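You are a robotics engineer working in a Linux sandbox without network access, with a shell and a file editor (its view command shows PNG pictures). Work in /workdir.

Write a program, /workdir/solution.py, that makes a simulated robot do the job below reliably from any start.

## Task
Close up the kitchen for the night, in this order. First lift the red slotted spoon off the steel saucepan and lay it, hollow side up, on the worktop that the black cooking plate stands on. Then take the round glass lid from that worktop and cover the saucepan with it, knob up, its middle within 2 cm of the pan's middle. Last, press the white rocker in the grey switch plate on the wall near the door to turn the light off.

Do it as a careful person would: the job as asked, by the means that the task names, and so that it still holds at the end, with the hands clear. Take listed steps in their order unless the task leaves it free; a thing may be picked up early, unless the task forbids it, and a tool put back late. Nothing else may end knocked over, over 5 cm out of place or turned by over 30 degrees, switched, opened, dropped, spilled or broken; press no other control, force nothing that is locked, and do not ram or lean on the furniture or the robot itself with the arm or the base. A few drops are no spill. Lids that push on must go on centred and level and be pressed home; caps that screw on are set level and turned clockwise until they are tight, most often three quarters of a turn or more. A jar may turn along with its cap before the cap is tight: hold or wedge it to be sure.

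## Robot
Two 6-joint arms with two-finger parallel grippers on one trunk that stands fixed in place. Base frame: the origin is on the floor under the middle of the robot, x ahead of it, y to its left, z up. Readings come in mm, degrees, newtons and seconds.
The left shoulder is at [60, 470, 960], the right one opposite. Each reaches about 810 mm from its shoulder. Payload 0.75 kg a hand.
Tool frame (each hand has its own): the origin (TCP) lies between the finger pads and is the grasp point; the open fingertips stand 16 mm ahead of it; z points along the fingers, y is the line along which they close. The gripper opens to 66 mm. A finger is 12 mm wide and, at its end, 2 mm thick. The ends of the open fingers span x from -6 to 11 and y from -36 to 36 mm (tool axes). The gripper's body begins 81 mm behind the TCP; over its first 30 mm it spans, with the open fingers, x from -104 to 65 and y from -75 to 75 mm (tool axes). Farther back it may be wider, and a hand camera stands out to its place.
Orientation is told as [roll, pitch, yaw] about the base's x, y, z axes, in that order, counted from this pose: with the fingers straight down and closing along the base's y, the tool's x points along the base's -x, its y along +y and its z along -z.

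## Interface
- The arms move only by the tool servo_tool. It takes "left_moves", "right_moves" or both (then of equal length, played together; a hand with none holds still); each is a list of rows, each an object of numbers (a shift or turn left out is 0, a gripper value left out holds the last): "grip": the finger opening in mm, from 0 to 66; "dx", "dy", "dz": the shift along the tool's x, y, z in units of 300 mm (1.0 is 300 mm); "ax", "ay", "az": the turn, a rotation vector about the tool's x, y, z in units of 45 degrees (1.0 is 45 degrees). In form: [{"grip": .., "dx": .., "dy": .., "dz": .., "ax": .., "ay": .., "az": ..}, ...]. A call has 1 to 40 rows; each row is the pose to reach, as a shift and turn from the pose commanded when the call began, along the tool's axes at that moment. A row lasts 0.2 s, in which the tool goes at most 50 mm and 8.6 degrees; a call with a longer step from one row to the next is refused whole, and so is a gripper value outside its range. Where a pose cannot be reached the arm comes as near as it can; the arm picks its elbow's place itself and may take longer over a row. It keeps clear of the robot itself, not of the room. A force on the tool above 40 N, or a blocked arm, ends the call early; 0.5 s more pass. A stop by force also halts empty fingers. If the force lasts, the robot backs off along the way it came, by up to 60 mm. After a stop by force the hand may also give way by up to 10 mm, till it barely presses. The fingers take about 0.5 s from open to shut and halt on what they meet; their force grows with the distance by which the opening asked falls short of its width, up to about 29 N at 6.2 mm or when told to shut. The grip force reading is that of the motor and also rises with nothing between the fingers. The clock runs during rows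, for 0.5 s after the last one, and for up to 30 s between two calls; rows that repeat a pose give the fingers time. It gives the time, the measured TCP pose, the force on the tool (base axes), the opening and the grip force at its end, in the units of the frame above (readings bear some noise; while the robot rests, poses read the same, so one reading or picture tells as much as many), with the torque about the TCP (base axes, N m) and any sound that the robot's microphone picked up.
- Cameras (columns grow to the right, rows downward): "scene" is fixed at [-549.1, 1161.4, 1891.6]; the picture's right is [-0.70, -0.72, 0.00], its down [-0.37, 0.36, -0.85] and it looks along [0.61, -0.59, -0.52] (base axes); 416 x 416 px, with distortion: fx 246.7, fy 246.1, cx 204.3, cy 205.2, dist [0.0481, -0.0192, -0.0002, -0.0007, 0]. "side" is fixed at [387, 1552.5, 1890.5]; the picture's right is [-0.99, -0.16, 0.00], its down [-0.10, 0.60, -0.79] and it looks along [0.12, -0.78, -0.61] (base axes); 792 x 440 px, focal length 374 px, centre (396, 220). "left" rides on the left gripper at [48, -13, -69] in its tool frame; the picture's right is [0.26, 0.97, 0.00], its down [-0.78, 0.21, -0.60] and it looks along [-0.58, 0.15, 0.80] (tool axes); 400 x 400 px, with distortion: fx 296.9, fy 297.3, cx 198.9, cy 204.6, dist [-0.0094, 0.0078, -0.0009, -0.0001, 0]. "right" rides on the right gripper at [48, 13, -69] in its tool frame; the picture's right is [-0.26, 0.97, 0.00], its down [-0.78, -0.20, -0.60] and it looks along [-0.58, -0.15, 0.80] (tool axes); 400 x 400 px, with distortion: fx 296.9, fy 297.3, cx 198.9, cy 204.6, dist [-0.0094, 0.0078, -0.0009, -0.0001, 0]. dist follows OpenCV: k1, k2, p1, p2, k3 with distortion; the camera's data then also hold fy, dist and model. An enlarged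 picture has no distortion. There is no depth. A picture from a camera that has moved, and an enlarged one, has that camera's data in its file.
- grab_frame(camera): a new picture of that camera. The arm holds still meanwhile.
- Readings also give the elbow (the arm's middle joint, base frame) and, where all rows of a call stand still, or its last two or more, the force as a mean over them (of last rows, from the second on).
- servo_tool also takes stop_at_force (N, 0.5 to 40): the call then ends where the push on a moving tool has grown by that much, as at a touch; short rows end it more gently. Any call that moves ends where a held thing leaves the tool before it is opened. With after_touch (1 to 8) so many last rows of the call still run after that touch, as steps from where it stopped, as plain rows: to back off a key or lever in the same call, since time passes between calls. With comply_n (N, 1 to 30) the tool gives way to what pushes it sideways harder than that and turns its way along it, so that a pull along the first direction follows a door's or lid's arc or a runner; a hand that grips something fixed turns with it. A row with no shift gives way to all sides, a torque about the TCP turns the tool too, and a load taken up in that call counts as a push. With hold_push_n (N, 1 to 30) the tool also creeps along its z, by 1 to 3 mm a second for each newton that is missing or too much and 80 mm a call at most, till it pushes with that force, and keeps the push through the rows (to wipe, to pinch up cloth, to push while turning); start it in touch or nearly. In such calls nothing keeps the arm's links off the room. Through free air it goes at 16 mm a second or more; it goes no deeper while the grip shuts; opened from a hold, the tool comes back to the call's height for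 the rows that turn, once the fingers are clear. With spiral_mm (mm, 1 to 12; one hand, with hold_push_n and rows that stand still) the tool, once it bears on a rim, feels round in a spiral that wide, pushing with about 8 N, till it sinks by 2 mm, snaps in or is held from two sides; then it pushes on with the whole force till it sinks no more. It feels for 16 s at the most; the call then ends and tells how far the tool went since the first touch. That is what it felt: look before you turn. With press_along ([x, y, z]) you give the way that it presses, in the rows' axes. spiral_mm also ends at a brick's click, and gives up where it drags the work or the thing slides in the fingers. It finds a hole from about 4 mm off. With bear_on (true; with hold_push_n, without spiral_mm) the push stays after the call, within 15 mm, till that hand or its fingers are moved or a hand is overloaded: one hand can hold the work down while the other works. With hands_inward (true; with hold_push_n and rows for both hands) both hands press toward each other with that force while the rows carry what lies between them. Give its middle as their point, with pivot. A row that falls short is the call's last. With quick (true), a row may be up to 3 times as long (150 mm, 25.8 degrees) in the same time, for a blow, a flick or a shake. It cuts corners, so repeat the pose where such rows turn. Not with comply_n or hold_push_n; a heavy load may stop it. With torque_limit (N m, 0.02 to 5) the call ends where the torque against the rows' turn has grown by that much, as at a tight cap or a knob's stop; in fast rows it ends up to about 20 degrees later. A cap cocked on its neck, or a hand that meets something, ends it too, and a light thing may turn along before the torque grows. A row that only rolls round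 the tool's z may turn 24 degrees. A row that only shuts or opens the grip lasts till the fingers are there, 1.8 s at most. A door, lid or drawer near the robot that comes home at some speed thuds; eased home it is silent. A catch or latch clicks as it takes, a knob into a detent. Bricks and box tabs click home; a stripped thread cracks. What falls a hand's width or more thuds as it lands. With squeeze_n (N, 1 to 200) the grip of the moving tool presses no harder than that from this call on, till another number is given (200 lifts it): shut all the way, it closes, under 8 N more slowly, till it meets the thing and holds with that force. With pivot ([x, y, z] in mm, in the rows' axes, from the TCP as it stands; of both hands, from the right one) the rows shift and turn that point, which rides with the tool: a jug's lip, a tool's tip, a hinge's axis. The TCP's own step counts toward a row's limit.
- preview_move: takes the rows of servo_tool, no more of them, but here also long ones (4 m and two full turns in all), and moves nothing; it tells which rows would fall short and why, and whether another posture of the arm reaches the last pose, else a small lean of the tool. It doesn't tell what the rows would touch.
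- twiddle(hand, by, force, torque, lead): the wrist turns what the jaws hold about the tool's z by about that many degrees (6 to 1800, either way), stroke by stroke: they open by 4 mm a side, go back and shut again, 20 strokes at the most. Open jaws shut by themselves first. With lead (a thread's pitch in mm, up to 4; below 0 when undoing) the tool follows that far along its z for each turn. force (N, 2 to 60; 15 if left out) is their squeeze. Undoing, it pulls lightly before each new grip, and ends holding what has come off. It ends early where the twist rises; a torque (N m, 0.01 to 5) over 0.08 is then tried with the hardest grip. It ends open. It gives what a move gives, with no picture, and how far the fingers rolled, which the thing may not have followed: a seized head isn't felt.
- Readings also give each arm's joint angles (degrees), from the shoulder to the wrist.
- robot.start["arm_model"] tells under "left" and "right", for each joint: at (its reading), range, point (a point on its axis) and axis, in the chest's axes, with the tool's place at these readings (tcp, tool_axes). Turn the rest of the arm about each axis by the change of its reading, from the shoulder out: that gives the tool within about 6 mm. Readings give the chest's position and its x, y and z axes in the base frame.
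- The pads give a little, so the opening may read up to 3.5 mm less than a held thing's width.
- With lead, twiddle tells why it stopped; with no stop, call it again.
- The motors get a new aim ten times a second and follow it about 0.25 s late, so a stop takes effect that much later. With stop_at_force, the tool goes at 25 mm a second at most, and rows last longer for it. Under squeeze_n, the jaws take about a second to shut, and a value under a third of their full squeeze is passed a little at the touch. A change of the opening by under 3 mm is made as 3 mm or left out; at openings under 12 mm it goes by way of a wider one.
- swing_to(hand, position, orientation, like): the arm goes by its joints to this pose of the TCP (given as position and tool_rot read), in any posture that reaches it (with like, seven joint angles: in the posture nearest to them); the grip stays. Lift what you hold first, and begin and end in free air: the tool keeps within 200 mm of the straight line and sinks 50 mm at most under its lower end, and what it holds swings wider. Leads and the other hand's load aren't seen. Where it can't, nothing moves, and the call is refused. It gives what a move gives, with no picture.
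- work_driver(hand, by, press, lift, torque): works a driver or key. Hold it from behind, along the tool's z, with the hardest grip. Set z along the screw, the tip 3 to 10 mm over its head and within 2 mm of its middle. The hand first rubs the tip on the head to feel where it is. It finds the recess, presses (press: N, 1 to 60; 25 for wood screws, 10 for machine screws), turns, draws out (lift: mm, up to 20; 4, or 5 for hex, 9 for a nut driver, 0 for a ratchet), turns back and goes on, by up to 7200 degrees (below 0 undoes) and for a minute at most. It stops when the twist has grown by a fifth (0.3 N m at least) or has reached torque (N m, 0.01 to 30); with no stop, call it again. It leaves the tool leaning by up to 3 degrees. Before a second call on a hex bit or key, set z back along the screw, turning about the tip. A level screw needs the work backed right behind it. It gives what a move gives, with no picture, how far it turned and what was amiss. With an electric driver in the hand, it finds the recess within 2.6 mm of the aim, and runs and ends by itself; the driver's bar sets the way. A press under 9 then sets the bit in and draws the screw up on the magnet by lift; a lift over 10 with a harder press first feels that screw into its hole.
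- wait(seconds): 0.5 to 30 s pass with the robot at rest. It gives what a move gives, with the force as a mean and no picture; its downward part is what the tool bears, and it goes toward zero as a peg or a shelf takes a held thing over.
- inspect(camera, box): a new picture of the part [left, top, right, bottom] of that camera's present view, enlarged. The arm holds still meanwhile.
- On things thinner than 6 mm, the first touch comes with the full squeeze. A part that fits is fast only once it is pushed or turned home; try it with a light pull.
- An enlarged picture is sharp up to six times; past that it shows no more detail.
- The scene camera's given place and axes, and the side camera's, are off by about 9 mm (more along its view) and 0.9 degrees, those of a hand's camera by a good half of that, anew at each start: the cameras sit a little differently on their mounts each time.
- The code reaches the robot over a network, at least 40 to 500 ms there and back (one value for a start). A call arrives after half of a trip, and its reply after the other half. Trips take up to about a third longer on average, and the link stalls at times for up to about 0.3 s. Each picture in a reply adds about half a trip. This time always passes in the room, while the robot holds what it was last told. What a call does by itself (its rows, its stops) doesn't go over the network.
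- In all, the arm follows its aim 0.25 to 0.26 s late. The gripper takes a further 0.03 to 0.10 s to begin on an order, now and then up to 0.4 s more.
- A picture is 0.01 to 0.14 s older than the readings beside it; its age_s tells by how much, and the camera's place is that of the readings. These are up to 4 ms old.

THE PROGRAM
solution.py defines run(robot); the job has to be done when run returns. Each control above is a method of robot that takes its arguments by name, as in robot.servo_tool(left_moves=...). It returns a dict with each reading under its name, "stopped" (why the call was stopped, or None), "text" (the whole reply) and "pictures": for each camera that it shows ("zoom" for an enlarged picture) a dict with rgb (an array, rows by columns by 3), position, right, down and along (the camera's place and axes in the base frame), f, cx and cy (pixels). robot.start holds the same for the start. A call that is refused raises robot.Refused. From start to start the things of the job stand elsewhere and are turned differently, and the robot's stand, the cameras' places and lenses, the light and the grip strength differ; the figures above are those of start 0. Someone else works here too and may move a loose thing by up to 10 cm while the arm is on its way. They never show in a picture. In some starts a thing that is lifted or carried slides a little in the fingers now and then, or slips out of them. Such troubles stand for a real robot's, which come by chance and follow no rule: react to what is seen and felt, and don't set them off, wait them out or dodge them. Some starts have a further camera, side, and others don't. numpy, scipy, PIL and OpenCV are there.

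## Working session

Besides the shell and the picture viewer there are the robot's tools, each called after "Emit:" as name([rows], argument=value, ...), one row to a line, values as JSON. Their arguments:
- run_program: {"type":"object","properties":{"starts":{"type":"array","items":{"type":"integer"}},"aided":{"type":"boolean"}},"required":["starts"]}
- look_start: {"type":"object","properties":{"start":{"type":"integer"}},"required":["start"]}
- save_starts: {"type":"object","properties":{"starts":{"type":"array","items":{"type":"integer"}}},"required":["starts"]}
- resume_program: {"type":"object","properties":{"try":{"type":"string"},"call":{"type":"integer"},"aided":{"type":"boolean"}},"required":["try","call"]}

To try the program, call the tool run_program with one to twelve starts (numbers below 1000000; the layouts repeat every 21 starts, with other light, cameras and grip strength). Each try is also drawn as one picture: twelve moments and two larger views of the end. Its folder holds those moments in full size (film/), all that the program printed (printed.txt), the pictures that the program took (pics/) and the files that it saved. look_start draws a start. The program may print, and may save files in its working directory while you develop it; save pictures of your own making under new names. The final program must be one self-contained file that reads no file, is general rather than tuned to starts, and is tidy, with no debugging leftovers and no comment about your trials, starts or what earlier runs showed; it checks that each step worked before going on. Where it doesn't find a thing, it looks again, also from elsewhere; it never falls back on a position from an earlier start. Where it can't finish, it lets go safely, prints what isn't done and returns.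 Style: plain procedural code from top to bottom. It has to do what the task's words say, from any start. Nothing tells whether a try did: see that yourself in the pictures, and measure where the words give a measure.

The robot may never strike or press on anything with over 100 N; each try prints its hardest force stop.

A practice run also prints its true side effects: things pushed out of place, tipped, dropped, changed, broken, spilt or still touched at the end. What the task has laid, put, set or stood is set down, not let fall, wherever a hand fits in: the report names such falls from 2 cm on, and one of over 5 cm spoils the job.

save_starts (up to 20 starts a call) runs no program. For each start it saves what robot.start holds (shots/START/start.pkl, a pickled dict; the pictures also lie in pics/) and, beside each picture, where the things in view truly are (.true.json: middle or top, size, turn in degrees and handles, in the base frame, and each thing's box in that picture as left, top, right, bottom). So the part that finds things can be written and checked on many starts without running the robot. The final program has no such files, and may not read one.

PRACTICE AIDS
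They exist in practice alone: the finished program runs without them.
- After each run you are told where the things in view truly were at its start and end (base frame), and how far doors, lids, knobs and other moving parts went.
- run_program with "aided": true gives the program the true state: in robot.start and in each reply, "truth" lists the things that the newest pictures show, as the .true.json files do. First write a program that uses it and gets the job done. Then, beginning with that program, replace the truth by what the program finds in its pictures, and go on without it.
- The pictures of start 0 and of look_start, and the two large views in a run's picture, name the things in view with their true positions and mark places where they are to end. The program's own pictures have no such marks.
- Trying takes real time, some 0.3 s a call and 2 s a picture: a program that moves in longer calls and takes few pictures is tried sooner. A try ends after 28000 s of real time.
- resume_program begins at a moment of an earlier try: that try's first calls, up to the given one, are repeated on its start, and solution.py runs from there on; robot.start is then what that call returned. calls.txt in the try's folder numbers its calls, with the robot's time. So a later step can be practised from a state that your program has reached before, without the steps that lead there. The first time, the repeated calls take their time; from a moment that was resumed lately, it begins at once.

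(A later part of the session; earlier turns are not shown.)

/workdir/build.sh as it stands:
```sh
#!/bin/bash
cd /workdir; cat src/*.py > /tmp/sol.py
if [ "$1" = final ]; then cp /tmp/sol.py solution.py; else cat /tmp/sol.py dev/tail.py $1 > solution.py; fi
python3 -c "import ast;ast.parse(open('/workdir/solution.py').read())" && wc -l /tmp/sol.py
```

```bash
cd /workdir; cp solution.py /tmp/final_v1.py; md5sum solution.py; cat > solution.py <<'E'
def run(robot):
    s = robot.start
    print(s.get('stopped'), [(k, s[k]) for k in s if k.startswith('left_') and k not in ('left_ft_torque',)])
E
sed -n 960,1342p /tmp/final_v1.py
```

```text
8636ee1f79af764d40dd3346ff495d2e  solution.py
            options += [(costs[k] + 0.7 * abs(dip - 7), (spots[k] + p, T))
                        for k in np.flatnonzero(reach & (room > 8))]
    return options


def lid_places(arm, world, above):
    """Options (cost, hand pose) for holding the lid level this far above its seat on the pan."""
    held, seat = arm['load'][1], world['pan'][0] + (LID_SEAT + above) * UP
    radial = heading(seat - arm['shoulder'])
    facing = heading(held[1][2])
    options = []
    for aside in range(-45, 46, 5):
        for dip in (0, -3, -6, -10):
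            R = turn('z', radial + aside) @ turn('y', dip) @ turn('z', -facing)
            options.append((0.05 * abs(aside) + 2 * abs(dip), hand_for((seat, R), held)))
    return options


# ---------------------------------------------------------------- the spoon and the lid

# Hand poses from which the worktop is scanned: azimuth and distance from the shoulder, height, tilt.
SCAN = [(-5, 410, 1300, 55), (15, 420, 1290, 45), (35, 460, 1280, 42), (52, 500, 1260, 46)]
WIDER_SCAN = [(65, 520, 1260, 55), (40, 540, 1300, 65), (20, 500, 1330, 68), (-5, 480, 1330, 68), (-25, 430, 1300, 55)]
# Looks that tell the joints' offsets apart: at what, from how far, with which roll, tilts and turn aside.
CLOSE_LOOKS = [('lid', 380, 90, range(15, 70, 5), 25), ('lid', 400, 0, range(10, 60, 5), -10),
               ('pan', 310, 0, range(15, 60, 5), 15), ('pan', 300, 90, range(35, 80, 5), -25),
               ('pan', 350, 165, range(35, 90, 5), 0)]
OPENING = {'spoon': 40, 'lid': 66}
# The openings that tell of a sound grip: on the spoon's handle, on the lid's knob.
HELD_WIDTH = {'spoon': (12.5, 29), 'lid': (30, 44)}


def scan_posture(arm, azimuth, out, height, tilt):
    p = arm['shoulder'] * [1, 1, 0] + out * unit(azimuth) + height * UP
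    return min(ik(arm, p, tool_frame(azimuth, tilt, 165)), key=strain)


def look_from(arm, q):
    if follow(arm, blend(arm, joints(arm), q, 35)):
        raise RuntimeError('the arm was stopped on its way to a look')
    return look(arm)


def settle(arm, views, world):
    """Calibrates the arm on the things in these views. Gives their poses, or None if one was hardly seen."""
    for span, doubt, spread in ((45, 20, (30, 30, 15, 5, 5)), (10, 5, (6, 6, 3, 1, 1)), (5, 2, (4, 4, 2, 1, 1))):
        things = []
        for name in REST:
            p, R = world[name]
            fits = [(view, find_near(view, name, world[name], span, spread)) for view in views]
            things.append(dict(prior=(np.r_[p[:2], REST[name]], turn('z', heading(R[:, 0]))),
                               spread=[50, 50, 2, 8, 2, 10] if name == 'spoon' else [50, 50, 0.7, 0.3, 0.3, 0.01],
                               sightings=[sighting(view, fit, doubt) for view, fit in fits if trusted(fit, 0.45, 45)]))
        if not any(thing['sightings'] for thing in things):
            return None
        calibrate(arm, things)
        world = {name: thing['pose'] for name, thing in zip(REST, things)}
    return world if all(len(thing['sightings']) > 1 for thing in things) else None


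def survey(arm):
    """Finds the spoon, the pan under it, the lid and the bare worktop, and calibrates the arm on them."""
    follow(arm, blend(arm, joints(arm), raised(arm, joints(arm), 1260)))
    scans, close, finds = [], [], {'lid': [], 'spoon': []}
    for poses in (SCAN, WIDER_SCAN, SCAN[::-1]):
        fresh = [look_from(arm, scan_posture(arm, *each)) for each in poses]
        scans += fresh
        fit_mount(arm, scans)
        for name in finds:
            fits = [find_anywhere(view, name, REST[name] + np.arange(-30, 31, 15)) for view in fresh]
            finds[name] += [fit for fit in fits if fit]
        if not all(finds.values()):
            continue
        rough = {name: max(fits, key=lambda fit: fit['score'] * fit['count'])['pose'] for name, fits in finds.items()}
        rough['pan'] = rough['spoon'][0] + rough['spoon'][1] @ [20, 0, -10], np.eye(3)
        postures = [viewpoint(arm, rough[name][0], *how) for name, *how in CLOSE_LOOKS]
        close += [look_from(arm, q) for q in postures if q is not None]
        world = settle(arm, scans + close, rough)
        if world:
            world['pan'] = with_handle(scans + close, world)
            map_worktop(scans + close, world)
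            return world
    raise RuntimeError('the spoon, the pan and the lid were not all found')


def seek(arm, world, name):
    """Looks for a thing from above, first where it last was, then over the whole worktop."""
    first = viewpoint(arm, world[name][0], 300, 165, range(30, 90, 5))
    for q in [first] * (first is not None) + [scan_posture(arm, *each) for each in SCAN + WIDER_SCAN]:
        travel(arm, world, q)
        view = look(arm)
        fit = find_anywhere(view, name, np.linspace(LEVELS[name][0], LEVELS[name][2], 8), (8, 16, 24, 32))
        if fit:
            world[name] = grounded(view, name, fit['pose'])
            return
    raise RuntimeError('the %s is nowhere to be seen' % name)


def holds(arm):
    return arm['width'] > 3


def let_go(arm, world, width):
    """Opens the fingers and backs the hand out along them."""
    if arm['load']:
        name, held = arm['load']
        p, R = pose_of(arm)
        world[name], arm['load'] = (p + R @ held[0], R @ held[1]), None
    grip(arm, width)
    p, R = pose_of(arm)
    way = way_out(arm, joints(arm), -R[:, 2], 55) or line(arm, joints(arm), p + 30 * UP + 50 * inward(arm, p))
    follow(arm, way or blend(arm, joints(arm), raised(arm, joints(arm), p[2] + 60)))
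    grip(arm, 66)


def check_load(arm):
    """Notes how the load now sits in the fingers. Gives the view of it, or None if it is lost."""
    if not holds(arm):
        return None
    name, held = arm['load']
    view = look(arm)
    arm['load'] = name, find_held(view, name, held) or held
    return view


def pick_up(arm, world, name):
    """Takes a thing, with a last look from just before it, and lifts it clear."""
    for _ in range(8):
        options = spoon_grasps(world) if name == 'spoon' else lid_grasps(arm, world)
        plan = choose(arm, world, name, options, OPENING[name])
        if not plan:
            raise RuntimeError('the %s lies where the hand cannot take it' % name)
        travel(arm, world, plan['back'][-1], 3)
        seen = find_in_place(look(arm), world, name)
        if not seen:
            seek(arm, world, name)
            continue
        p = seen[0] + seen[1] @ within(world[name], plan['pose'])[0]
        moved, world[name] = norm(p - plan['pose'][0]) > 15, seen
        plan = choose(arm, world, name, [(0, (p, plan['pose'][1]))], OPENING[name], graze=12)
        if moved or not plan or abs(plan['back'][-1] - joints(arm)).max() > 30:
            continue
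        grip(arm, OPENING[name])
        if not go(arm, plan['back'][::-1] + [plan['q']]):
            arm['load'], arm['taken'] = (name, within(pose_of(arm), world[name])), plan
            grip(arm, 0)
            if HELD_WIDTH[name][0] < arm['width'] < HELD_WIDTH[name][1]:
                if follow(arm, plan['up']) and holds(arm):
                    follow(arm, blend(arm, joints(arm), raised(arm, joints(arm), p[2] + 40), 6))
                if check_load(arm):
                    return
        give_up_load(arm, world)
        seek(arm, world, name)
    raise RuntimeError('the %s could not be picked up' % name)


def give_up_load(arm, world):
    """Frees the hand after a failure; what it still holds goes back to where it was taken from."""
    if arm['load'] and holds(arm):
        plan = arm['taken']
        if norm(pose_of(arm)[0] - plan['pose'][0]) > 70:
            travel(arm, world, plan['up'][-1])
        follow(arm, blend(arm, joints(arm), plan['q'], 6), learn=False)
    let_go(arm, world, np.clip(arm['width'] + 18, 46, 66))


def spoon_lies_well(world):
    p, R = world['spoon']
    balls = p + BALLS['spoon'][:, :3] @ R.T
    return p[2] < WORKTOP + 20 and abs(R[2, 0]) < 0.08 and slant(R) < 35 and on_map(world['bare'], balls).min() > 4


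def lay_spoon(arm, world):
    for _ in range(5):
        pick_up(arm, world, 'spoon')
        plan = None
        for _ in range(3):
            last, plan = plan, choose(arm, world, 'spoon', spoon_places(arm, world), 38)
            if not plan:
                raise RuntimeError('there is no room for the spoon on the worktop')
            if last and norm(plan['pose'][0] - last['pose'][0]) < 40 and abs(plan['q'] - last['q']).max() < 15:
                break
            travel(arm, world, plan['up'][-1], 4)
            if not check_load(arm):
                break
        laid = holds(arm)
        if laid:
            go(arm, blend(arm, joints(arm), plan['up'][2], 10))
            follow(arm, plan['up'][1::-1] + [plan['q']], learn=False)
            laid = holds(arm)
        let_go(arm, world, 38)
        seek(arm, world, 'spoon')
        if laid and spoon_lies_well(world):
            return
        seek(arm, world, 'lid')
    raise RuntimeError('the spoon does not lie well on the worktop')


def bring_lid(arm, world):
    """Carries the lid over the pan, sighting that through the glass. Gives the plan for setting it down."""
    back, sighted = 0, False
    for tries in range(10):
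        plan = choose(arm, world, 'lid', lid_places(arm, world, 1.5), 66)
        if not plan:
            raise RuntimeError('the lid cannot be brought over the pan')
        (p, R), q = plan['pose'], plan['up'][-1]
        if sighted and abs(q - joints(arm)).max() < 4 + tries:
            return plan
        if back:
            q = raised(arm, min(ik(arm, p + back * inward(arm, p), R) + [q], key=strain), p[2] + 0.6 * back)
        travel(arm, world, q, 5)
        view = check_load(arm)
        if not view:
            return None
        fit = find_near(view, 'pan', world['pan'], 12)
        if not trusted(fit, 0.6):
            fit = max(fit, find_near(view, 'pan', world['pan'], 110), key=lambda fit: fit['score'])
        if trusted(fit, 0.5, 45):
            world['pan'], back, sighted = fit['pose'], 0, back == 0
        else:
            back, sighted = (back + 100) % 400, False
    raise RuntimeError('the pan was not found under the lid')


def lid_sits(world):
    p, R = world['lid']
    offset = p - world['pan'][0] - LID_SEAT * UP
    return slant(R) < 4.5 and norm(offset[:2]) < 12 and abs(offset[2]) < 10


def cover_pan(arm, world):
    for _ in range(5):
        pick_up(arm, world, 'lid')
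        plan = bring_lid(arm, world)
        if plan:
            go(arm, plan['up'][:1:-1], 1.5)
            follow(arm, plan['up'][1::-1] + [plan['q']], learn=False)
        laid = holds(arm)
        let_go(arm, world, 66)
        seek(arm, world, 'lid')
        if laid and lid_sits(world):
            return
    raise RuntimeError('the lid does not sit on the pan')


# ---------------------------------------------------------------- the light switch

# The right arm's way to a posture that faces the wall: it leans back over its shoulder before it turns.
UPRIGHT = np.array([0.0, -45, 0, 100, 0, 70, 0])
LEANING = np.array([0.0, -71, 0, 97, 0, 99, 0])
FACING = np.array([-90.0, -71, 0, 97, 0, 99, 0])
ON_WALL = turn('z', 180) @ turn('x', 90)
OFF_WALL = ON_WALL[:, 2]


def find_rocker(arm):
    """Turns to the wall and looks along it for the white rocker. Gives its middle."""
    for q in (UPRIGHT, LEANING, FACING):
        swing(arm, q)
    views = []
    for turned, nod in ((0, 0), (-22, 0), (22, 0), (0, -18), (0, 15), (-45, 0), (45, 0)):
        views.append(look_from(arm, FACING + [turned, 0, 0, 0, 0, nod, 0]))
        fit_mount(arm, views)
        view, camera = without_fingers(views[-1]), camera_of(views[-1])
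        seeds = ~view['hidden'] & (view['grey'] > np.median(view['grey']) - 0.4)
        places = under_pixels(view, camera, seeds, OFF_WALL, arm['shoulder'][1] - np.arange(80, 400, 14))
        fit = best_fit(view, camera, SHAPES['rocker'], places, [ON_WALL], [20, 20, 20, 8, 5, 5])
        if trusted(fit, 0.45, 22) and fit['shares'][0] > 0.65:
            return fit['pose'][0]
    raise RuntimeError('the light switch was not found')


def sight_switch(arm, rocker, R):
    """The rocker's middle as seen from close by, where the plate may shine as bright as the rocker."""
    across = np.arange(-36, 37, 2.0)
    for gap, above in ((60, 40), (45, 25), (70, 55), (50, 10)):
        path = line(arm, joints(arm), before_spot(rocker + above * UP, R, gap), R)
        if path and not go(arm, path, 4):
            view = without_fingers(look(arm))
            fits = [best_fit(view, camera_of(view), SHAPES['switch'], rocker + block(across, [depth], across),
                             [ON_WALL], [10, 10, 10, 3, 4, 4]) for depth in range(-21, 22, 6)]
            fit = max(fits, key=lambda fit: fit['score'])
            if trusted(fit, 0.45, 80):
                return fit['pose'][0]
    raise RuntimeError('the light switch was not seen from close by')


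def before_spot(spot, R, gap):
    """Where the TCP stands when the fingertips are this far before a spot of the wall."""
    back = OFF_WALL - R[:, 2]
    return spot - R @ [2.7, 0, 16] + gap * back / (back @ OFF_WALL)


def wall_room(arm, q, spot):
    """The room that the hand's body, and the elbow, keep from the wall."""
    p, R, elbow, _ = fk(arm, q)
    body = np.array(BODY)
    return ((p + body[:, :3] @ R.T - spot) @ OFF_WALL - body[:, 3]).min(), (elbow - spot) @ OFF_WALL - 50


def reach_out(arm, q):
    """How far the wrist stands before the shoulder's upright axis; on it the arm cannot be steered."""
    return (fk(arm, q)[3] - arm['shoulder']) @ unit(arm['sign'] * q[0])


def switch_route(arm, spot):
    """The stops from the leaning posture to one from which the fingers can press a spot of the wall."""
    best, most = None, 0
    for azimuth, tilt, _ in block(range(-130, -49, 5), range(52, 130, 5), [0]):
        R = tool_frame(azimuth, tilt)
        for q in ik(arm, before_spot(spot, R, 0), R, 6) if -R[:, 2] @ OFF_WALL > 0.72 else ():
            way = [q] + [nearest(arm, before_spot(spot, R, gap), R, q, 50) for gap in (30, 60)]
            if any(each is None or each[5] < 20 or abs(each[0]) > 80 or abs(each[4]) > 140 for each in way):
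                continue
            side = np.sign(reach_out(arm, q))
            hand, elbow = np.min([wall_room(arm, each, spot) for each in way], 0)
            limits = np.delete(np.minimum(way - arm['range'][:, 0], arm['range'][:, 1] - way), 2, 1).min()
            worth = min(min(side * reach_out(arm, each) for each in way), 4 * hand, elbow, 7 * limits,
                        15 * (min(each[1] for each in way) + 81), 95)
            worth -= 25 * (1 + R[:, 2] @ OFF_WALL)
            if worth > most:
                best, most = [UPRIGHT, way[2] + [40, 0, 0, 0, 0, 0, 0]] * int(side > 0) + [way[2]], worth
    if best is None:
        raise RuntimeError('the switch is out of reach')
    return best


def brightness(robot):
    return robot.grab_frame(camera='scene')['pictures']['scene']['rgb'].mean()


def press(arm, spot, R):
    """Presses a spot of the wall in short steps till it clicks or stands firm. Tells whether it clicked."""
    for gap in (35, 15):
        path = line(arm, joints(arm), before_spot(spot, R, gap), R, 5)
        if not path or go(arm, path, 1.5):
            return 'click' in arm['heard']
    for gap in np.arange(12, -20, -1.5):
        path = line(arm, joints(arm), before_spot(spot, R, 0) + gap * OFF_WALL, R)
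        if not path or follow(arm, path, learn=False) or 'click' in arm['heard'] or arm['force'] @ OFF_WALL > 20:
            break
    return 'click' in arm['heard']


def switch_off(arm):
    lit = brightness(arm['robot'])
    rocker = find_rocker(arm)
    route = switch_route(arm, rocker + 16 * UP)
    for q in [LEANING] + route:
        swing(arm, q)
    R = fk(arm, route[-1])[1]
    for above in (16, 19, -16, 13):
        rocker = sight_switch(arm, rocker, R)
        grip(arm, 0)
        clicked = press(arm, rocker + above * UP, R)
        follow(arm, line(arm, joints(arm), before_spot(rocker + above * UP, R, 60), R) or route[-1:])
        grip(arm, 66)
        if brightness(arm['robot']) < 0.7 * lit:
            return
        if clicked:
            break
    raise RuntimeError('the light did not go out')


# ---------------------------------------------------------------- the job

def run(robot):
    left, right = make_arm(robot, 'left'), make_arm(robot, 'right')
    undone = ['laying the spoon on the worktop', 'covering the pan', 'turning the light off']
    world = None
    try:
        world = survey(left)
        lay_spoon(left, world)
        undone.pop(0)
        cover_pan(left, world)
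        undone.pop(0)
        switch_off(right)
        print('Done: the spoon lies on the worktop, the lid is on the pan and the light is off.')
    except (RuntimeError, robot.Refused) as trouble:
        print('Not done: %s. Reason: %s.' % (', '.join(undone), trouble))
        if left['load']:
            with contextlib.suppress(RuntimeError, robot.Refused):
                give_up_load(left, world)
```

Emit:
resume_program(try="036_start416", call=52)

```text
start 416: the program ran to its end; ended at 141 s after 0 calls; force stops 0; side effects: saucepan lid is still touched; picture: runs/037_start416/film.png
truly, at the start (base frame, mm): slotted spoon middle [688.0, 358.0, 1078.0], turned 42.0 degrees; right sink unit worktop top [688.0, 578.0, 910.0], turned -90.0 degrees; saucepan lid middle [508.0, 883.0, 939.0], turned 27.0 degrees; saucepan middle [623.0, 371.0, 1024.0], turned -178.0 degrees; light switch rocker middle [100.0, -735.0, 1243.0], turned to 7.0 degrees (shut -7.0, open 7.0); induction plate middle [673.0, 400.0, 942.0], turned -90.0 degrees
truly, at the end (base frame, mm): slotted spoon middle [571.0, 689.0, 922.0], turned 42.0 degrees; right sink unit worktop top [688.0, 578.0, 910.0], turned -90.0 degrees; saucepan lid middle [661.0, 375.0, 1149.0], turned -34.0 degrees; saucepan middle [623.0, 371.0, 1024.0], turned -178.0 degrees; light switch rocker middle [100.0, -735.0, 1243.0], turned to 7.0 degrees (shut -7.0, open 7.0); induction plate middle [673.0, 400.0, 942.0], turned -90.0 degrees; induction plate heat dial middle [497.0, 320.0, 947.0], turned to 210.0 degrees (shut 210.0, open 0.0); induction plate plug middle [979.0, 600.0, 1080.0], turned -90.0 degrees; induction plate cord middle [926.0, 569.0, 945.0];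 top sink unit drawer middle [625.0, 521.0, 787.0], slid to 0.0 (shut 0.0, open 475.0)
truly, parts that move: light switch rocker turns from -7 (shut) to 7 (open) degrees: 7 at the start, 7 to 7 on the way, 7 at the end; top sink unit drawer slides from 0 (shut) to 475 (open) mm: 0 at the start, 0 to 0 on the way, 0 at the end; second sink unit drawer slides from 0 (shut) to 475 (open) mm: 0 at the start, 0 to 0 on the way, 0 at the end; induction plate heat dial turns from 210 (shut) to 0 (open) degrees: 210 at the start, 210 to 210 on the way, 210 at the end
None [('left_position', [660.0, 373.8, 1172.3]), ('left_tool_rot', [-2.1, -48.5, -15.3]), ('left_ft_force', [-27.1, 2.7, -19.9]), ('left_gripper_width', 39.4), ('left_finger_force', 24.7), ('left_joint angles', [6.2, 23.8, 0.0, 48.0, 10.3, 60.7, -11.2]), ('left_elbow', [234.0, 451.0, 1210.1])]
```

Emit:
resume_program(try="036_start416", call=54)

```text
start 416: the program ran to its end; ended at 145 s after 0 calls; force stops 0; side effects: saucepan lid is still touched; picture: runs/038_start416/film.png
truly, at the start (base frame, mm): slotted spoon middle [688.0, 358.0, 1078.0], turned 42.0 degrees; right sink unit worktop top [688.0, 578.0, 910.0], turned -90.0 degrees; saucepan lid middle [508.0, 883.0, 939.0], turned 27.0 degrees; saucepan middle [623.0, 371.0, 1024.0], turned -178.0 degrees; light switch rocker middle [100.0, -735.0, 1243.0], turned to 7.0 degrees (shut -7.0, open 7.0); induction plate middle [673.0, 400.0, 942.0], turned -90.0 degrees
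truly, at the end (base frame, mm): slotted spoon middle [571.0, 689.0, 922.0], turned 42.0 degrees; right sink unit worktop top [688.0, 578.0, 910.0], turned -90.0 degrees; saucepan lid middle [693.0, 374.0, 1145.0], turned -34.0 degrees; saucepan middle [623.0, 371.0, 1024.0], turned -178.0 degrees; light switch rocker middle [100.0, -735.0, 1243.0], turned to 7.0 degrees (shut -7.0, open 7.0); induction plate middle [673.0, 400.0, 942.0], turned -90.0 degrees; induction plate heat dial middle [497.0, 320.0, 947.0], turned to 210.0 degrees (shut 210.0, open 0.0); induction plate plug middle [979.0, 600.0, 1080.0], turned -90.0 degrees; induction plate cord middle [926.0, 569.0, 945.0]; top sink unit drawer middle [625.0, 521.0, 787.0], slid to 0.0 (shut 0.0, open 475.0)
truly, parts that move: light switch rocker turns from -7 (shut) to 7 (open) degrees: 7 at the start, 7 to 7 on the way, 7 at the end; induction plate heat dial turns from 210 (shut) to 0 (open) degrees: 210 at the start, 210 to 210 on the way, 210 at the end; top sink unit drawer slides from 0 (shut) to 475 (open) mm: 0 at the start, 0 to 0 on the way, 0 at the end
None [('left_position', [691.9, 372.7, 1168.6]), ('left_tool_rot', [-3.0, -49.1, -13.8]), ('left_ft_force', [10.9, -2.6, 1.5]), ('left_gripper_width', 39.4), ('left_finger_force', 24.7), ('left_joint angles', [6.0, 34.1, 0.0, 31.4, 9.7, 66.2, -9.1]), ('left_elbow', [276.0, 447.0, 1175.1])]
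```

```bash
cd /workdir; sed -n 50,330p /tmp/final_v1.py
```

```text
def heading(vector):
    return math.degrees(math.atan2(vector[1], vector[0]))


def slant(R):
    return math.degrees(math.acos(np.clip(R[2, 2], -1, 1)))


def wrap(deg):
    return (deg + 180.0) % 360.0 - 180.0


def norm(vector):
    return np.linalg.norm(vector, axis=-1)


def within(pose, other):
    """The pose `other` in the frame of `pose`."""
    return pose[1].T @ (other[0] - pose[0]), pose[1].T @ other[1]


def shifted(pose, by):
    return pose[0] + by[:3], pose[1] @ spin(by[3:])


def hand_for(pose, held):
    """The hand's pose that brings a thing, held so in the tool frame, to `pose`."""
    R = pose[1] @ held[1].T
    return pose[0] - R @ held[0], R


def tool_frame(azimuth, tilt, roll=0):
    """Fingers leaning from straight down by `tilt` toward `azimuth`."""
    return turn('z', azimuth) @ turn('y', -tilt) @ DOWN @ turn('z', roll)


# ---------------------------------------------------------------- arm kinematics and motion

HAND = np.array([[0.0, 0, 1], [0, 1, 0], [-1, 0, 0]])
# How far the joints trail their aim after a move down, after a move up, and just after a stop.
LAG = [[0.2, 1.7, 0, 0.8, 0.2, 0.5, 0.2], [-0.2, 0.3, 0, -0.1, -0.2, -0.3, -0.2], [0] * 7]


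def make_arm(robot, side):
    start = robot.start
    model = start['arm_model'][side]
    points, at = np.array(model['point']), model['at']
    upper, fore = points[3] - points[1], points[5] - points[3]
    arm = dict(robot=robot, side=side, sign=model['axis'][0][2], range=np.array(model['range']),
               shoulder=points[1] + start['chest position'],
               upper=norm(upper), fore=norm(fore), hand=norm(model['tcp'] - points[5]),
               lean=math.degrees(math.atan2(upper[0], upper[2])) - at[1],
               bend=math.degrees(math.atan2(-fore[2], fore[0])) - at[1] - at[3],
               off=np.zeros(7), mount=np.zeros(6), lag=np.array(LAG), way=np.full(7, 2), load=None)
    note(arm, start)
    arm['aim'] = arm['q'].copy()
    roll, pitch, yaw = start[side + '_tool_rot']
    hand = np.array(start[side + '_position']), turn('z', yaw) @ turn('y', pitch) @ turn('x', roll) @ DOWN
    picture = start['pictures'][side]
    arm['eye'], arm['axes'] = within(hand, (np.array(picture['position']), axes_of(picture)))
    return arm


def note(arm, reply):
    arm['q'] = np.array(reply[arm['side'] + '_joint angles'], float)
    arm['width'] = reply[arm['side'] + '_gripper_width']
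    arm['force'] = np.array(reply[arm['side'] + '_ft_force'], float)
    arm['heard'] = str(reply.get('heard'))


def fk(arm, q):
    """The tool's position and rotation, the elbow and the wrist."""
    base = turn('z', arm['sign'] * q[0])
    elbow = arm['shoulder'] + arm['upper'] * (base @ turn('y', q[1] + arm['lean']))[:, 2]
    fore = base @ turn('y', q[1] + q[3] + arm['bend'])
    wrist = elbow + arm['fore'] * fore[:, 0]
    R = fore @ turn('x', arm['sign'] * q[4]) @ turn('y', q[5]) @ turn('x', arm['sign'] * q[6]) @ HAND
    return wrist + arm['hand'] * R[:, 2], R, elbow, wrist


def ik(arm, p, R, margin=1.5):
    """All elbow-up postures that reach a pose with this margin to the joints' limits."""
    wrist = p - arm['hand'] * R[:, 2] - arm['shoulder']
    a, b, d, found = arm['upper'], arm['fore'], norm(wrist), []
    if not 60 < d < a + b - 1:
        return found
    for back in (0, 1):
        azimuth = wrap(heading(wrist) + 180 * back)
        out = norm(wrist[:2]) * (1 - 2 * back)
        lean = math.atan2(out, wrist[2]) - math.acos((a * a + d * d - b * b) / (2 * a * d))
        dip = math.degrees(math.atan2(a * math.cos(lean) - wrist[2], out - a * math.sin(lean)))
        M = (turn('z', azimuth) @ turn('y', dip)).T @ R @ HAND.T
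        raised = math.degrees(lean) - arm['lean']
        for f in (1, -1):
            q = np.array([arm['sign'] * azimuth, raised, 0, wrap(dip - arm['bend'] - raised),
                          arm['sign'] * heading([-f * M[2, 0], f * M[1, 0]]),
                          f * math.degrees(math.acos(np.clip(M[0, 0], -1, 1))),
                          arm['sign'] * heading([f * M[0, 2], f * M[0, 1]])])
            read = q - arm['off']
            if np.delete((read >= arm['range'][:, 0] + margin) & (read <= arm['range'][:, 1] - margin), 2).all():
                found.append(q)
    return found


def joints(arm):
    return arm['q'] + arm['off']


def pose_of(arm):
    return fk(arm, joints(arm))[:2]


def nearest(arm, p, R, like, most=360):
    found = [q for q in ik(arm, p, R) if abs(q - like).max() < most]
    return min(found, key=lambda q: abs(q - like).max(), default=None)


def blend(arm, a, b, step=25.0):
    """Postures evenly between two."""
    count = math.ceil(max(1, norm(fk(arm, b)[0] - fk(arm, a)[0]) / step, abs(b - a).max() * 4 / step))
    return [a + (b - a) * (k + 1) / count for k in range(count)]


def line(arm, q, p, R=None, step=10.0):
    """Postures that take the tool straight to a pose, or None."""
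    start, A = fk(arm, q)[:2]
    twist = np.zeros(3) if R is None else turn_between(A, R)
    count = math.ceil(max(1, norm(p - start) / step, norm(twist) * 5 / step))
    path = []
    for share in np.arange(1, count + 1) / count:
        q = nearest(arm, start + (p - start) * share, A @ spin(twist * share), q, 30)
        if q is None:
            return None
        path.append(q)
    return path


def send(arm, aims, **options):
    """Plays joint aims as rows of servo_tool. Tells why the arm stopped early, if it did."""
    fine = []
    for last, aim in zip([arm['aim']] + aims, aims):
        for count in range(1, 200):
            part = [last + (aim - last) * k / count for k in range(count + 1)]
            ends = [fk(arm, q) for q in part]
            if all(norm(b[0] - a[0]) < 44 and norm(turn_between(a[1], b[1])) < 7.5 for a, b in zip(ends, ends[1:])):
                break
        fine += part[1:]
    while fine:
        rows, batch, fine = [], fine[:40], fine[40:]
        for aim in batch:
            shift, R = within(fk(arm, arm['aim']), fk(arm, aim))
            values = np.r_[shift / 300, turn_between(np.eye(3), R) / 45]
            rows.append(dict(zip(('dx', 'dy', 'dz', 'ax', 'ay', 'az'), values.tolist())))
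        reply = arm['robot'].servo_tool(**{arm['side'] + '_moves': rows}, **options)
        note(arm, reply)
        arm['aim'] = batch[-1]
        if reply['stopped'] or 'out of reach' in reply['text']:
            arm['aim'], arm['way'] = arm['q'].copy(), np.full(7, 2)
            return reply['stopped'] or 'out of reach'
    return None


def swing(arm, goal):
    """Goes to a posture by the joints, as is needed where the wrist passes over the shoulder.

    Where the robot finds no way for the whole move, a part of it is made first.
    """
    share = 1.0
    for _ in range(20):
        q = goal + (arm['q'] - goal) * (1 - share)
        p, R = fk(arm, q)[:2]
        M = R @ DOWN
        angles = [heading([M[2, 2], M[2, 1]]), -math.degrees(math.asin(M[2, 0])), heading(M[:, 0])]
        try:
            reply = arm['robot'].swing_to(hand=arm['side'], position=p.tolist(), orientation=angles, like=q.tolist())
        except arm['robot'].Refused:
            share *= 0.62
            continue
        note(arm, reply)
        arm['aim'], arm['way'] = q, np.full(7, 2)
        if reply['stopped']:
            break
        if abs(arm['q'] - goal).max() < 4:
            return
        share = 1.0
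    raise RuntimeError('the %s arm did not reach a posture' % arm['side'])


def follow(arm, path, learn=True, **options):
    """Moves through postures, aiming ahead by the lag that each joint has shown."""
    last, turned, lag, aims = arm['q'], arm['q'], arm['q'] - arm['aim'], []
    for q in path:
        q = q - arm['off']
        way = np.where(q - last > 0.1, 1, np.where(q - last < -0.1, 0, arm['way']))
        turned = np.where(way != arm['way'], last, turned)
        lag = np.where(way != arm['way'], arm['lag'][way, range(7)], lag)
        last = np.where(abs(q - last) > 0.1, q, last)
        arm['way'] = way
        aims.append(q - np.clip(lag, -5, 5))
    stopped = send(arm, aims, **options)
    if learn and not stopped:
        for j in np.flatnonzero(abs(arm['q'] - turned) > 1.0):
            arm['lag'][arm['way'][j], j] = arm['q'][j] - arm['aim'][j]
    return stopped


def go(arm, path, close=2.0):
    """Follows a path through free air and corrects its end."""
    stopped = follow(arm, path)
    for _ in range(2):
        if stopped or norm(pose_of(arm)[0] - fk(arm, path[-1])[0]) < close:
            break
        stopped = follow(arm, path[-1:])
    return stopped


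def grip(arm, width):
    rows = [{'grip': float(width)}] * 4
    note(arm, arm['robot'].servo_tool(**{arm['side'] + '_moves': rows}))


# ---------------------------------------------------------------- shapes

def ring(radius, z, stretch=1.0, x=0.0, slope=0.0, count=64):
    a = np.linspace(0, 2 * np.pi, count, endpoint=False)
    along = stretch * radius * np.cos(a)
    return np.c_[x + along, radius * np.sin(a), z + slope * along]


def rod(*sections):
    """A bar along x, from oval sections (x, z, half width, half height)."""
    a = np.linspace(0, 2 * np.pi, 12, endpoint=False)
    return np.vstack([np.c_[np.full(12, x), b * np.cos(a), z + c * np.sin(a)] for x, z, b, c in sections])


def block(xs, ys, zs):
    return np.stack(np.meshgrid(xs, ys, zs, indexing='ij'), -1).reshape(-1, 3).astype(float)


def finger(width, side, back):
    """One finger in the tool frame, from its tip to z = back."""
    k = 17.2 - back
    corners = [(5, 0, 17.2), (5, 1.8, 17.2), (5 + 0.31 * k, 0.077 * k, back), (5 + 0.21 * k, 1.8 + 0.414 * k, back)]
    return np.array([[2.7 + s * x, side * (width / 2 + 0.4 + y), z] for s in (1, -1) for x, y, z in corners])


# A shape is a list of convex parts: its points, the channel that shows its outline, and whether
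# that channel rises (1) or falls (-1) outward, or may do either (0).
BOWL = np.r_[ring(33, 7.1, 1.45, 111.7, 0.12, 32), ring(17, -2, 1.45, 111.7, 0.12, 16)] @ turn('x', -9).T
ROCKER = block([-22, 22], [-28.3, 28.3], [0])
SHAPES = {
    'pan': [(ring(88.4, 0), 'grey', 0), (ring(83, -5.5), 'grey', 0)],
    'handle': [(rod((110, -8, 10, 3), (170, -8, 11.4, 3)), 'grey', 0),
               (rod((170, -8, 11.4, 3), (250, 1, 13, 3)), 'grey', 0)],
    'lid': [(np.r_[ring(18.8, 38), ring(19.9, 43.9), ring(18.2, 46), ring(11, 48.5)], 'grey', 1),
            (np.r_[ring(88.7, -3), ring(89.9, 0.3)], 'grey', 0),
            (ring(79.2, 0), 'grey', 0)],
    'spoon': [(rod((-43, -0.6, 4.7, 3.9), (59, 2, 4.1, 3.9)), 'red', -1),
              (BOWL, 'red', -1),
              (rod((-163, -4.3, 7.5, 5), (-152, -4.3, 12, 7), (-134, -4.3, 13, 9),
                   (-43.4, -1.1, 8.3, 6.2)), 'grey', 0)],
    'rocker': [(ROCKER, 'grey', -1)],
    'switch': [(ROCKER @ turn('x', 7).T, 'grey', 0), (block([-42.3, 42.3], [-42.3, 42.3], [-7.5]), 'grey', 0)],
}
# From the hand that holds it, the lid shows its knob from the side, its stem and the lower edge of its skirt.
HELD_SHAPES = {'spoon': SHAPES['spoon'],
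               'lid': [(np.r_[ring(18.1, 37.5), ring(20.3, 42), ring(20, 46.2), ring(11, 48.8)], 'grey', 1),
                       (np.r_[ring(11.5, 22.2), ring(8.8, 32)], 'grey', 1),
                       SHAPES['lid'][1],
                       (ring(79.2, -9), 'grey', -1)]}


# ---------------------------------------------------------------- fitting shapes to pictures

def axes_of(picture):
    U, _, V = np.linalg.svd(np.array([picture['right'], picture['down'], picture['along']], float).T)
    return U @ V


def look(arm):
    """A picture of the hand's camera without distortion, with its edge maps and the arm's joints."""
```

Emit:
resume_program(try="036_start416", call=53)

```text
start 416: the program ran to its end; ended at 144 s after 0 calls; force stops 0; side effects: saucepan lid is still touched; picture: runs/039_start416/film.png
truly, at the start (base frame, mm): slotted spoon middle [688.0, 358.0, 1078.0], turned 42.0 degrees; right sink unit worktop top [688.0, 578.0, 910.0], turned -90.0 degrees; saucepan lid middle [508.0, 883.0, 939.0], turned 27.0 degrees; saucepan middle [623.0, 371.0, 1024.0], turned -178.0 degrees; light switch rocker middle [100.0, -735.0, 1243.0], turned to 7.0 degrees (shut -7.0, open 7.0); induction plate middle [673.0, 400.0, 942.0], turned -90.0 degrees
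truly, at the end (base frame, mm): slotted spoon middle [571.0, 689.0, 922.0], turned 42.0 degrees; right sink unit worktop top [688.0, 578.0, 910.0], turned -90.0 degrees; saucepan lid middle [694.0, 370.0, 1132.0], turned -34.0 degrees; saucepan middle [623.0, 371.0, 1024.0], turned -178.0 degrees; light switch rocker middle [100.0, -735.0, 1243.0], turned to 7.0 degrees (shut -7.0, open 7.0); induction plate middle [673.0, 400.0, 942.0], turned -90.0 degrees; induction plate heat dial middle [497.0, 320.0, 947.0], turned to 210.0 degrees (shut 210.0, open 0.0); induction plate plug middle [979.0, 600.0, 1080.0], turned -90.0 degrees; induction plate cord middle [926.0, 569.0, 945.0]; top sink unit drawer middle [625.0, 521.0, 787.0], slid to 0.0 (shut 0.0, open 475.0)
truly, parts that move: light switch rocker turns from -7 (shut) to 7 (open) degrees: 7 at the start, 7 to 7 on the way, 7 at the end; induction plate heat dial turns from 210 (shut) to 0 (open) degrees: 210 at the start, 210 to 210 on the way, 210 at the end; top sink unit drawer slides from 0 (shut) to 475 (open) mm: 0 at the start, 0 to 0 on the way, 0 at the end
None [('left_position', [693.8, 368.6, 1156.2]), ('left_tool_rot', [-2.0, -48.4, -15.5]), ('left_ft_force', [-32.2, 3.0, -21.0]), ('left_gripper_width', 39.4), ('left_finger_force', 24.7), ('left_joint angles', [6.4, 34.0, 0.0, 33.9, 9.8, 64.6, -10.3]), ('left_elbow', [276.0, 446.0, 1176.1])]
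```

Emit:
resume_program(try="036_start416", call=55)

```text
start 416: the program ran to its end; ended at 146 s after 0 calls; force stops 1, the hardest at 40 N; side effects: saucepan lid is still touched; picture: runs/040_start416/film.png
truly, at the start (base frame, mm): slotted spoon middle [688.0, 358.0, 1078.0], turned 42.0 degrees; right sink unit worktop top [688.0, 578.0, 910.0], turned -90.0 degrees; saucepan lid middle [508.0, 883.0, 939.0], turned 27.0 degrees; saucepan middle [623.0, 371.0, 1024.0], turned -178.0 degrees; light switch rocker middle [100.0, -735.0, 1243.0], turned to 7.0 degrees (shut -7.0, open 7.0); induction plate middle [673.0, 400.0, 942.0], turned -90.0 degrees
truly, at the end (base frame, mm): slotted spoon middle [571.0, 689.0, 922.0], turned 42.0 degrees; right sink unit worktop top [688.0, 578.0, 910.0], turned -90.0 degrees; saucepan lid middle [696.0, 374.0, 1124.0], turned -33.0 degrees; saucepan middle [623.0, 371.0, 1024.0], turned -178.0 degrees; light switch rocker middle [100.0, -735.0, 1243.0], turned to 7.0 degrees (shut -7.0, open 7.0); induction plate middle [673.0, 400.0, 942.0], turned -90.0 degrees; induction plate heat dial middle [497.0, 320.0, 947.0], turned to 210.0 degrees (shut 210.0, open 0.0); induction plate plug middle [979.0, 600.0, 1080.0], turned -90.0 degrees; induction plate cord middle [926.0, 569.0, 945.0]; top sink unit drawer middle [625.0, 521.0, 787.0], slid to 0.0 (shut 0.0, open 475.0)
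truly, parts that move: light switch rocker turns from -7 (shut) to 7 (open) degrees: 7 at the start, 7 to 7 on the way, 7 at the end; induction plate heat dial turns from 210 (shut) to 0 (open) degrees: 210 at the start, 210 to 210 on the way, 210 at the end; top sink unit drawer slides from 0 (shut) to 475 (open) mm: 0 at the start, 0 to 0 on the way, 0 at the end
stopped in row 1 (left hand): the force on the tool passed its limit at 40 N (the readings are from after the stop); the commanded pose is now the measured one [('left_position', [695.5, 372.2, 1147.8]), ('left_tool_rot', [-3.6, -47.9, -13.3]), ('left_ft_force', [9.3, -1.6, 5.6]), ('left_gripper_width', 39.4), ('left_finger_force', 24.7), ('left_joint angles', [6.0, 33.8, 0.0, 35.7, 10.1, 63.6, -9.6]), ('left_elbow', [275.0, 448.0, 1176.1])]
```

```bash
cd /workdir; ./build.sh final; md5sum solution.py /tmp/final_v1.py
```

```text
1342 /tmp/sol.py
8636ee1f79af764d40dd3346ff495d2e  solution.py
8636ee1f79af764d40dd3346ff495d2e  /tmp/final_v1.py
```

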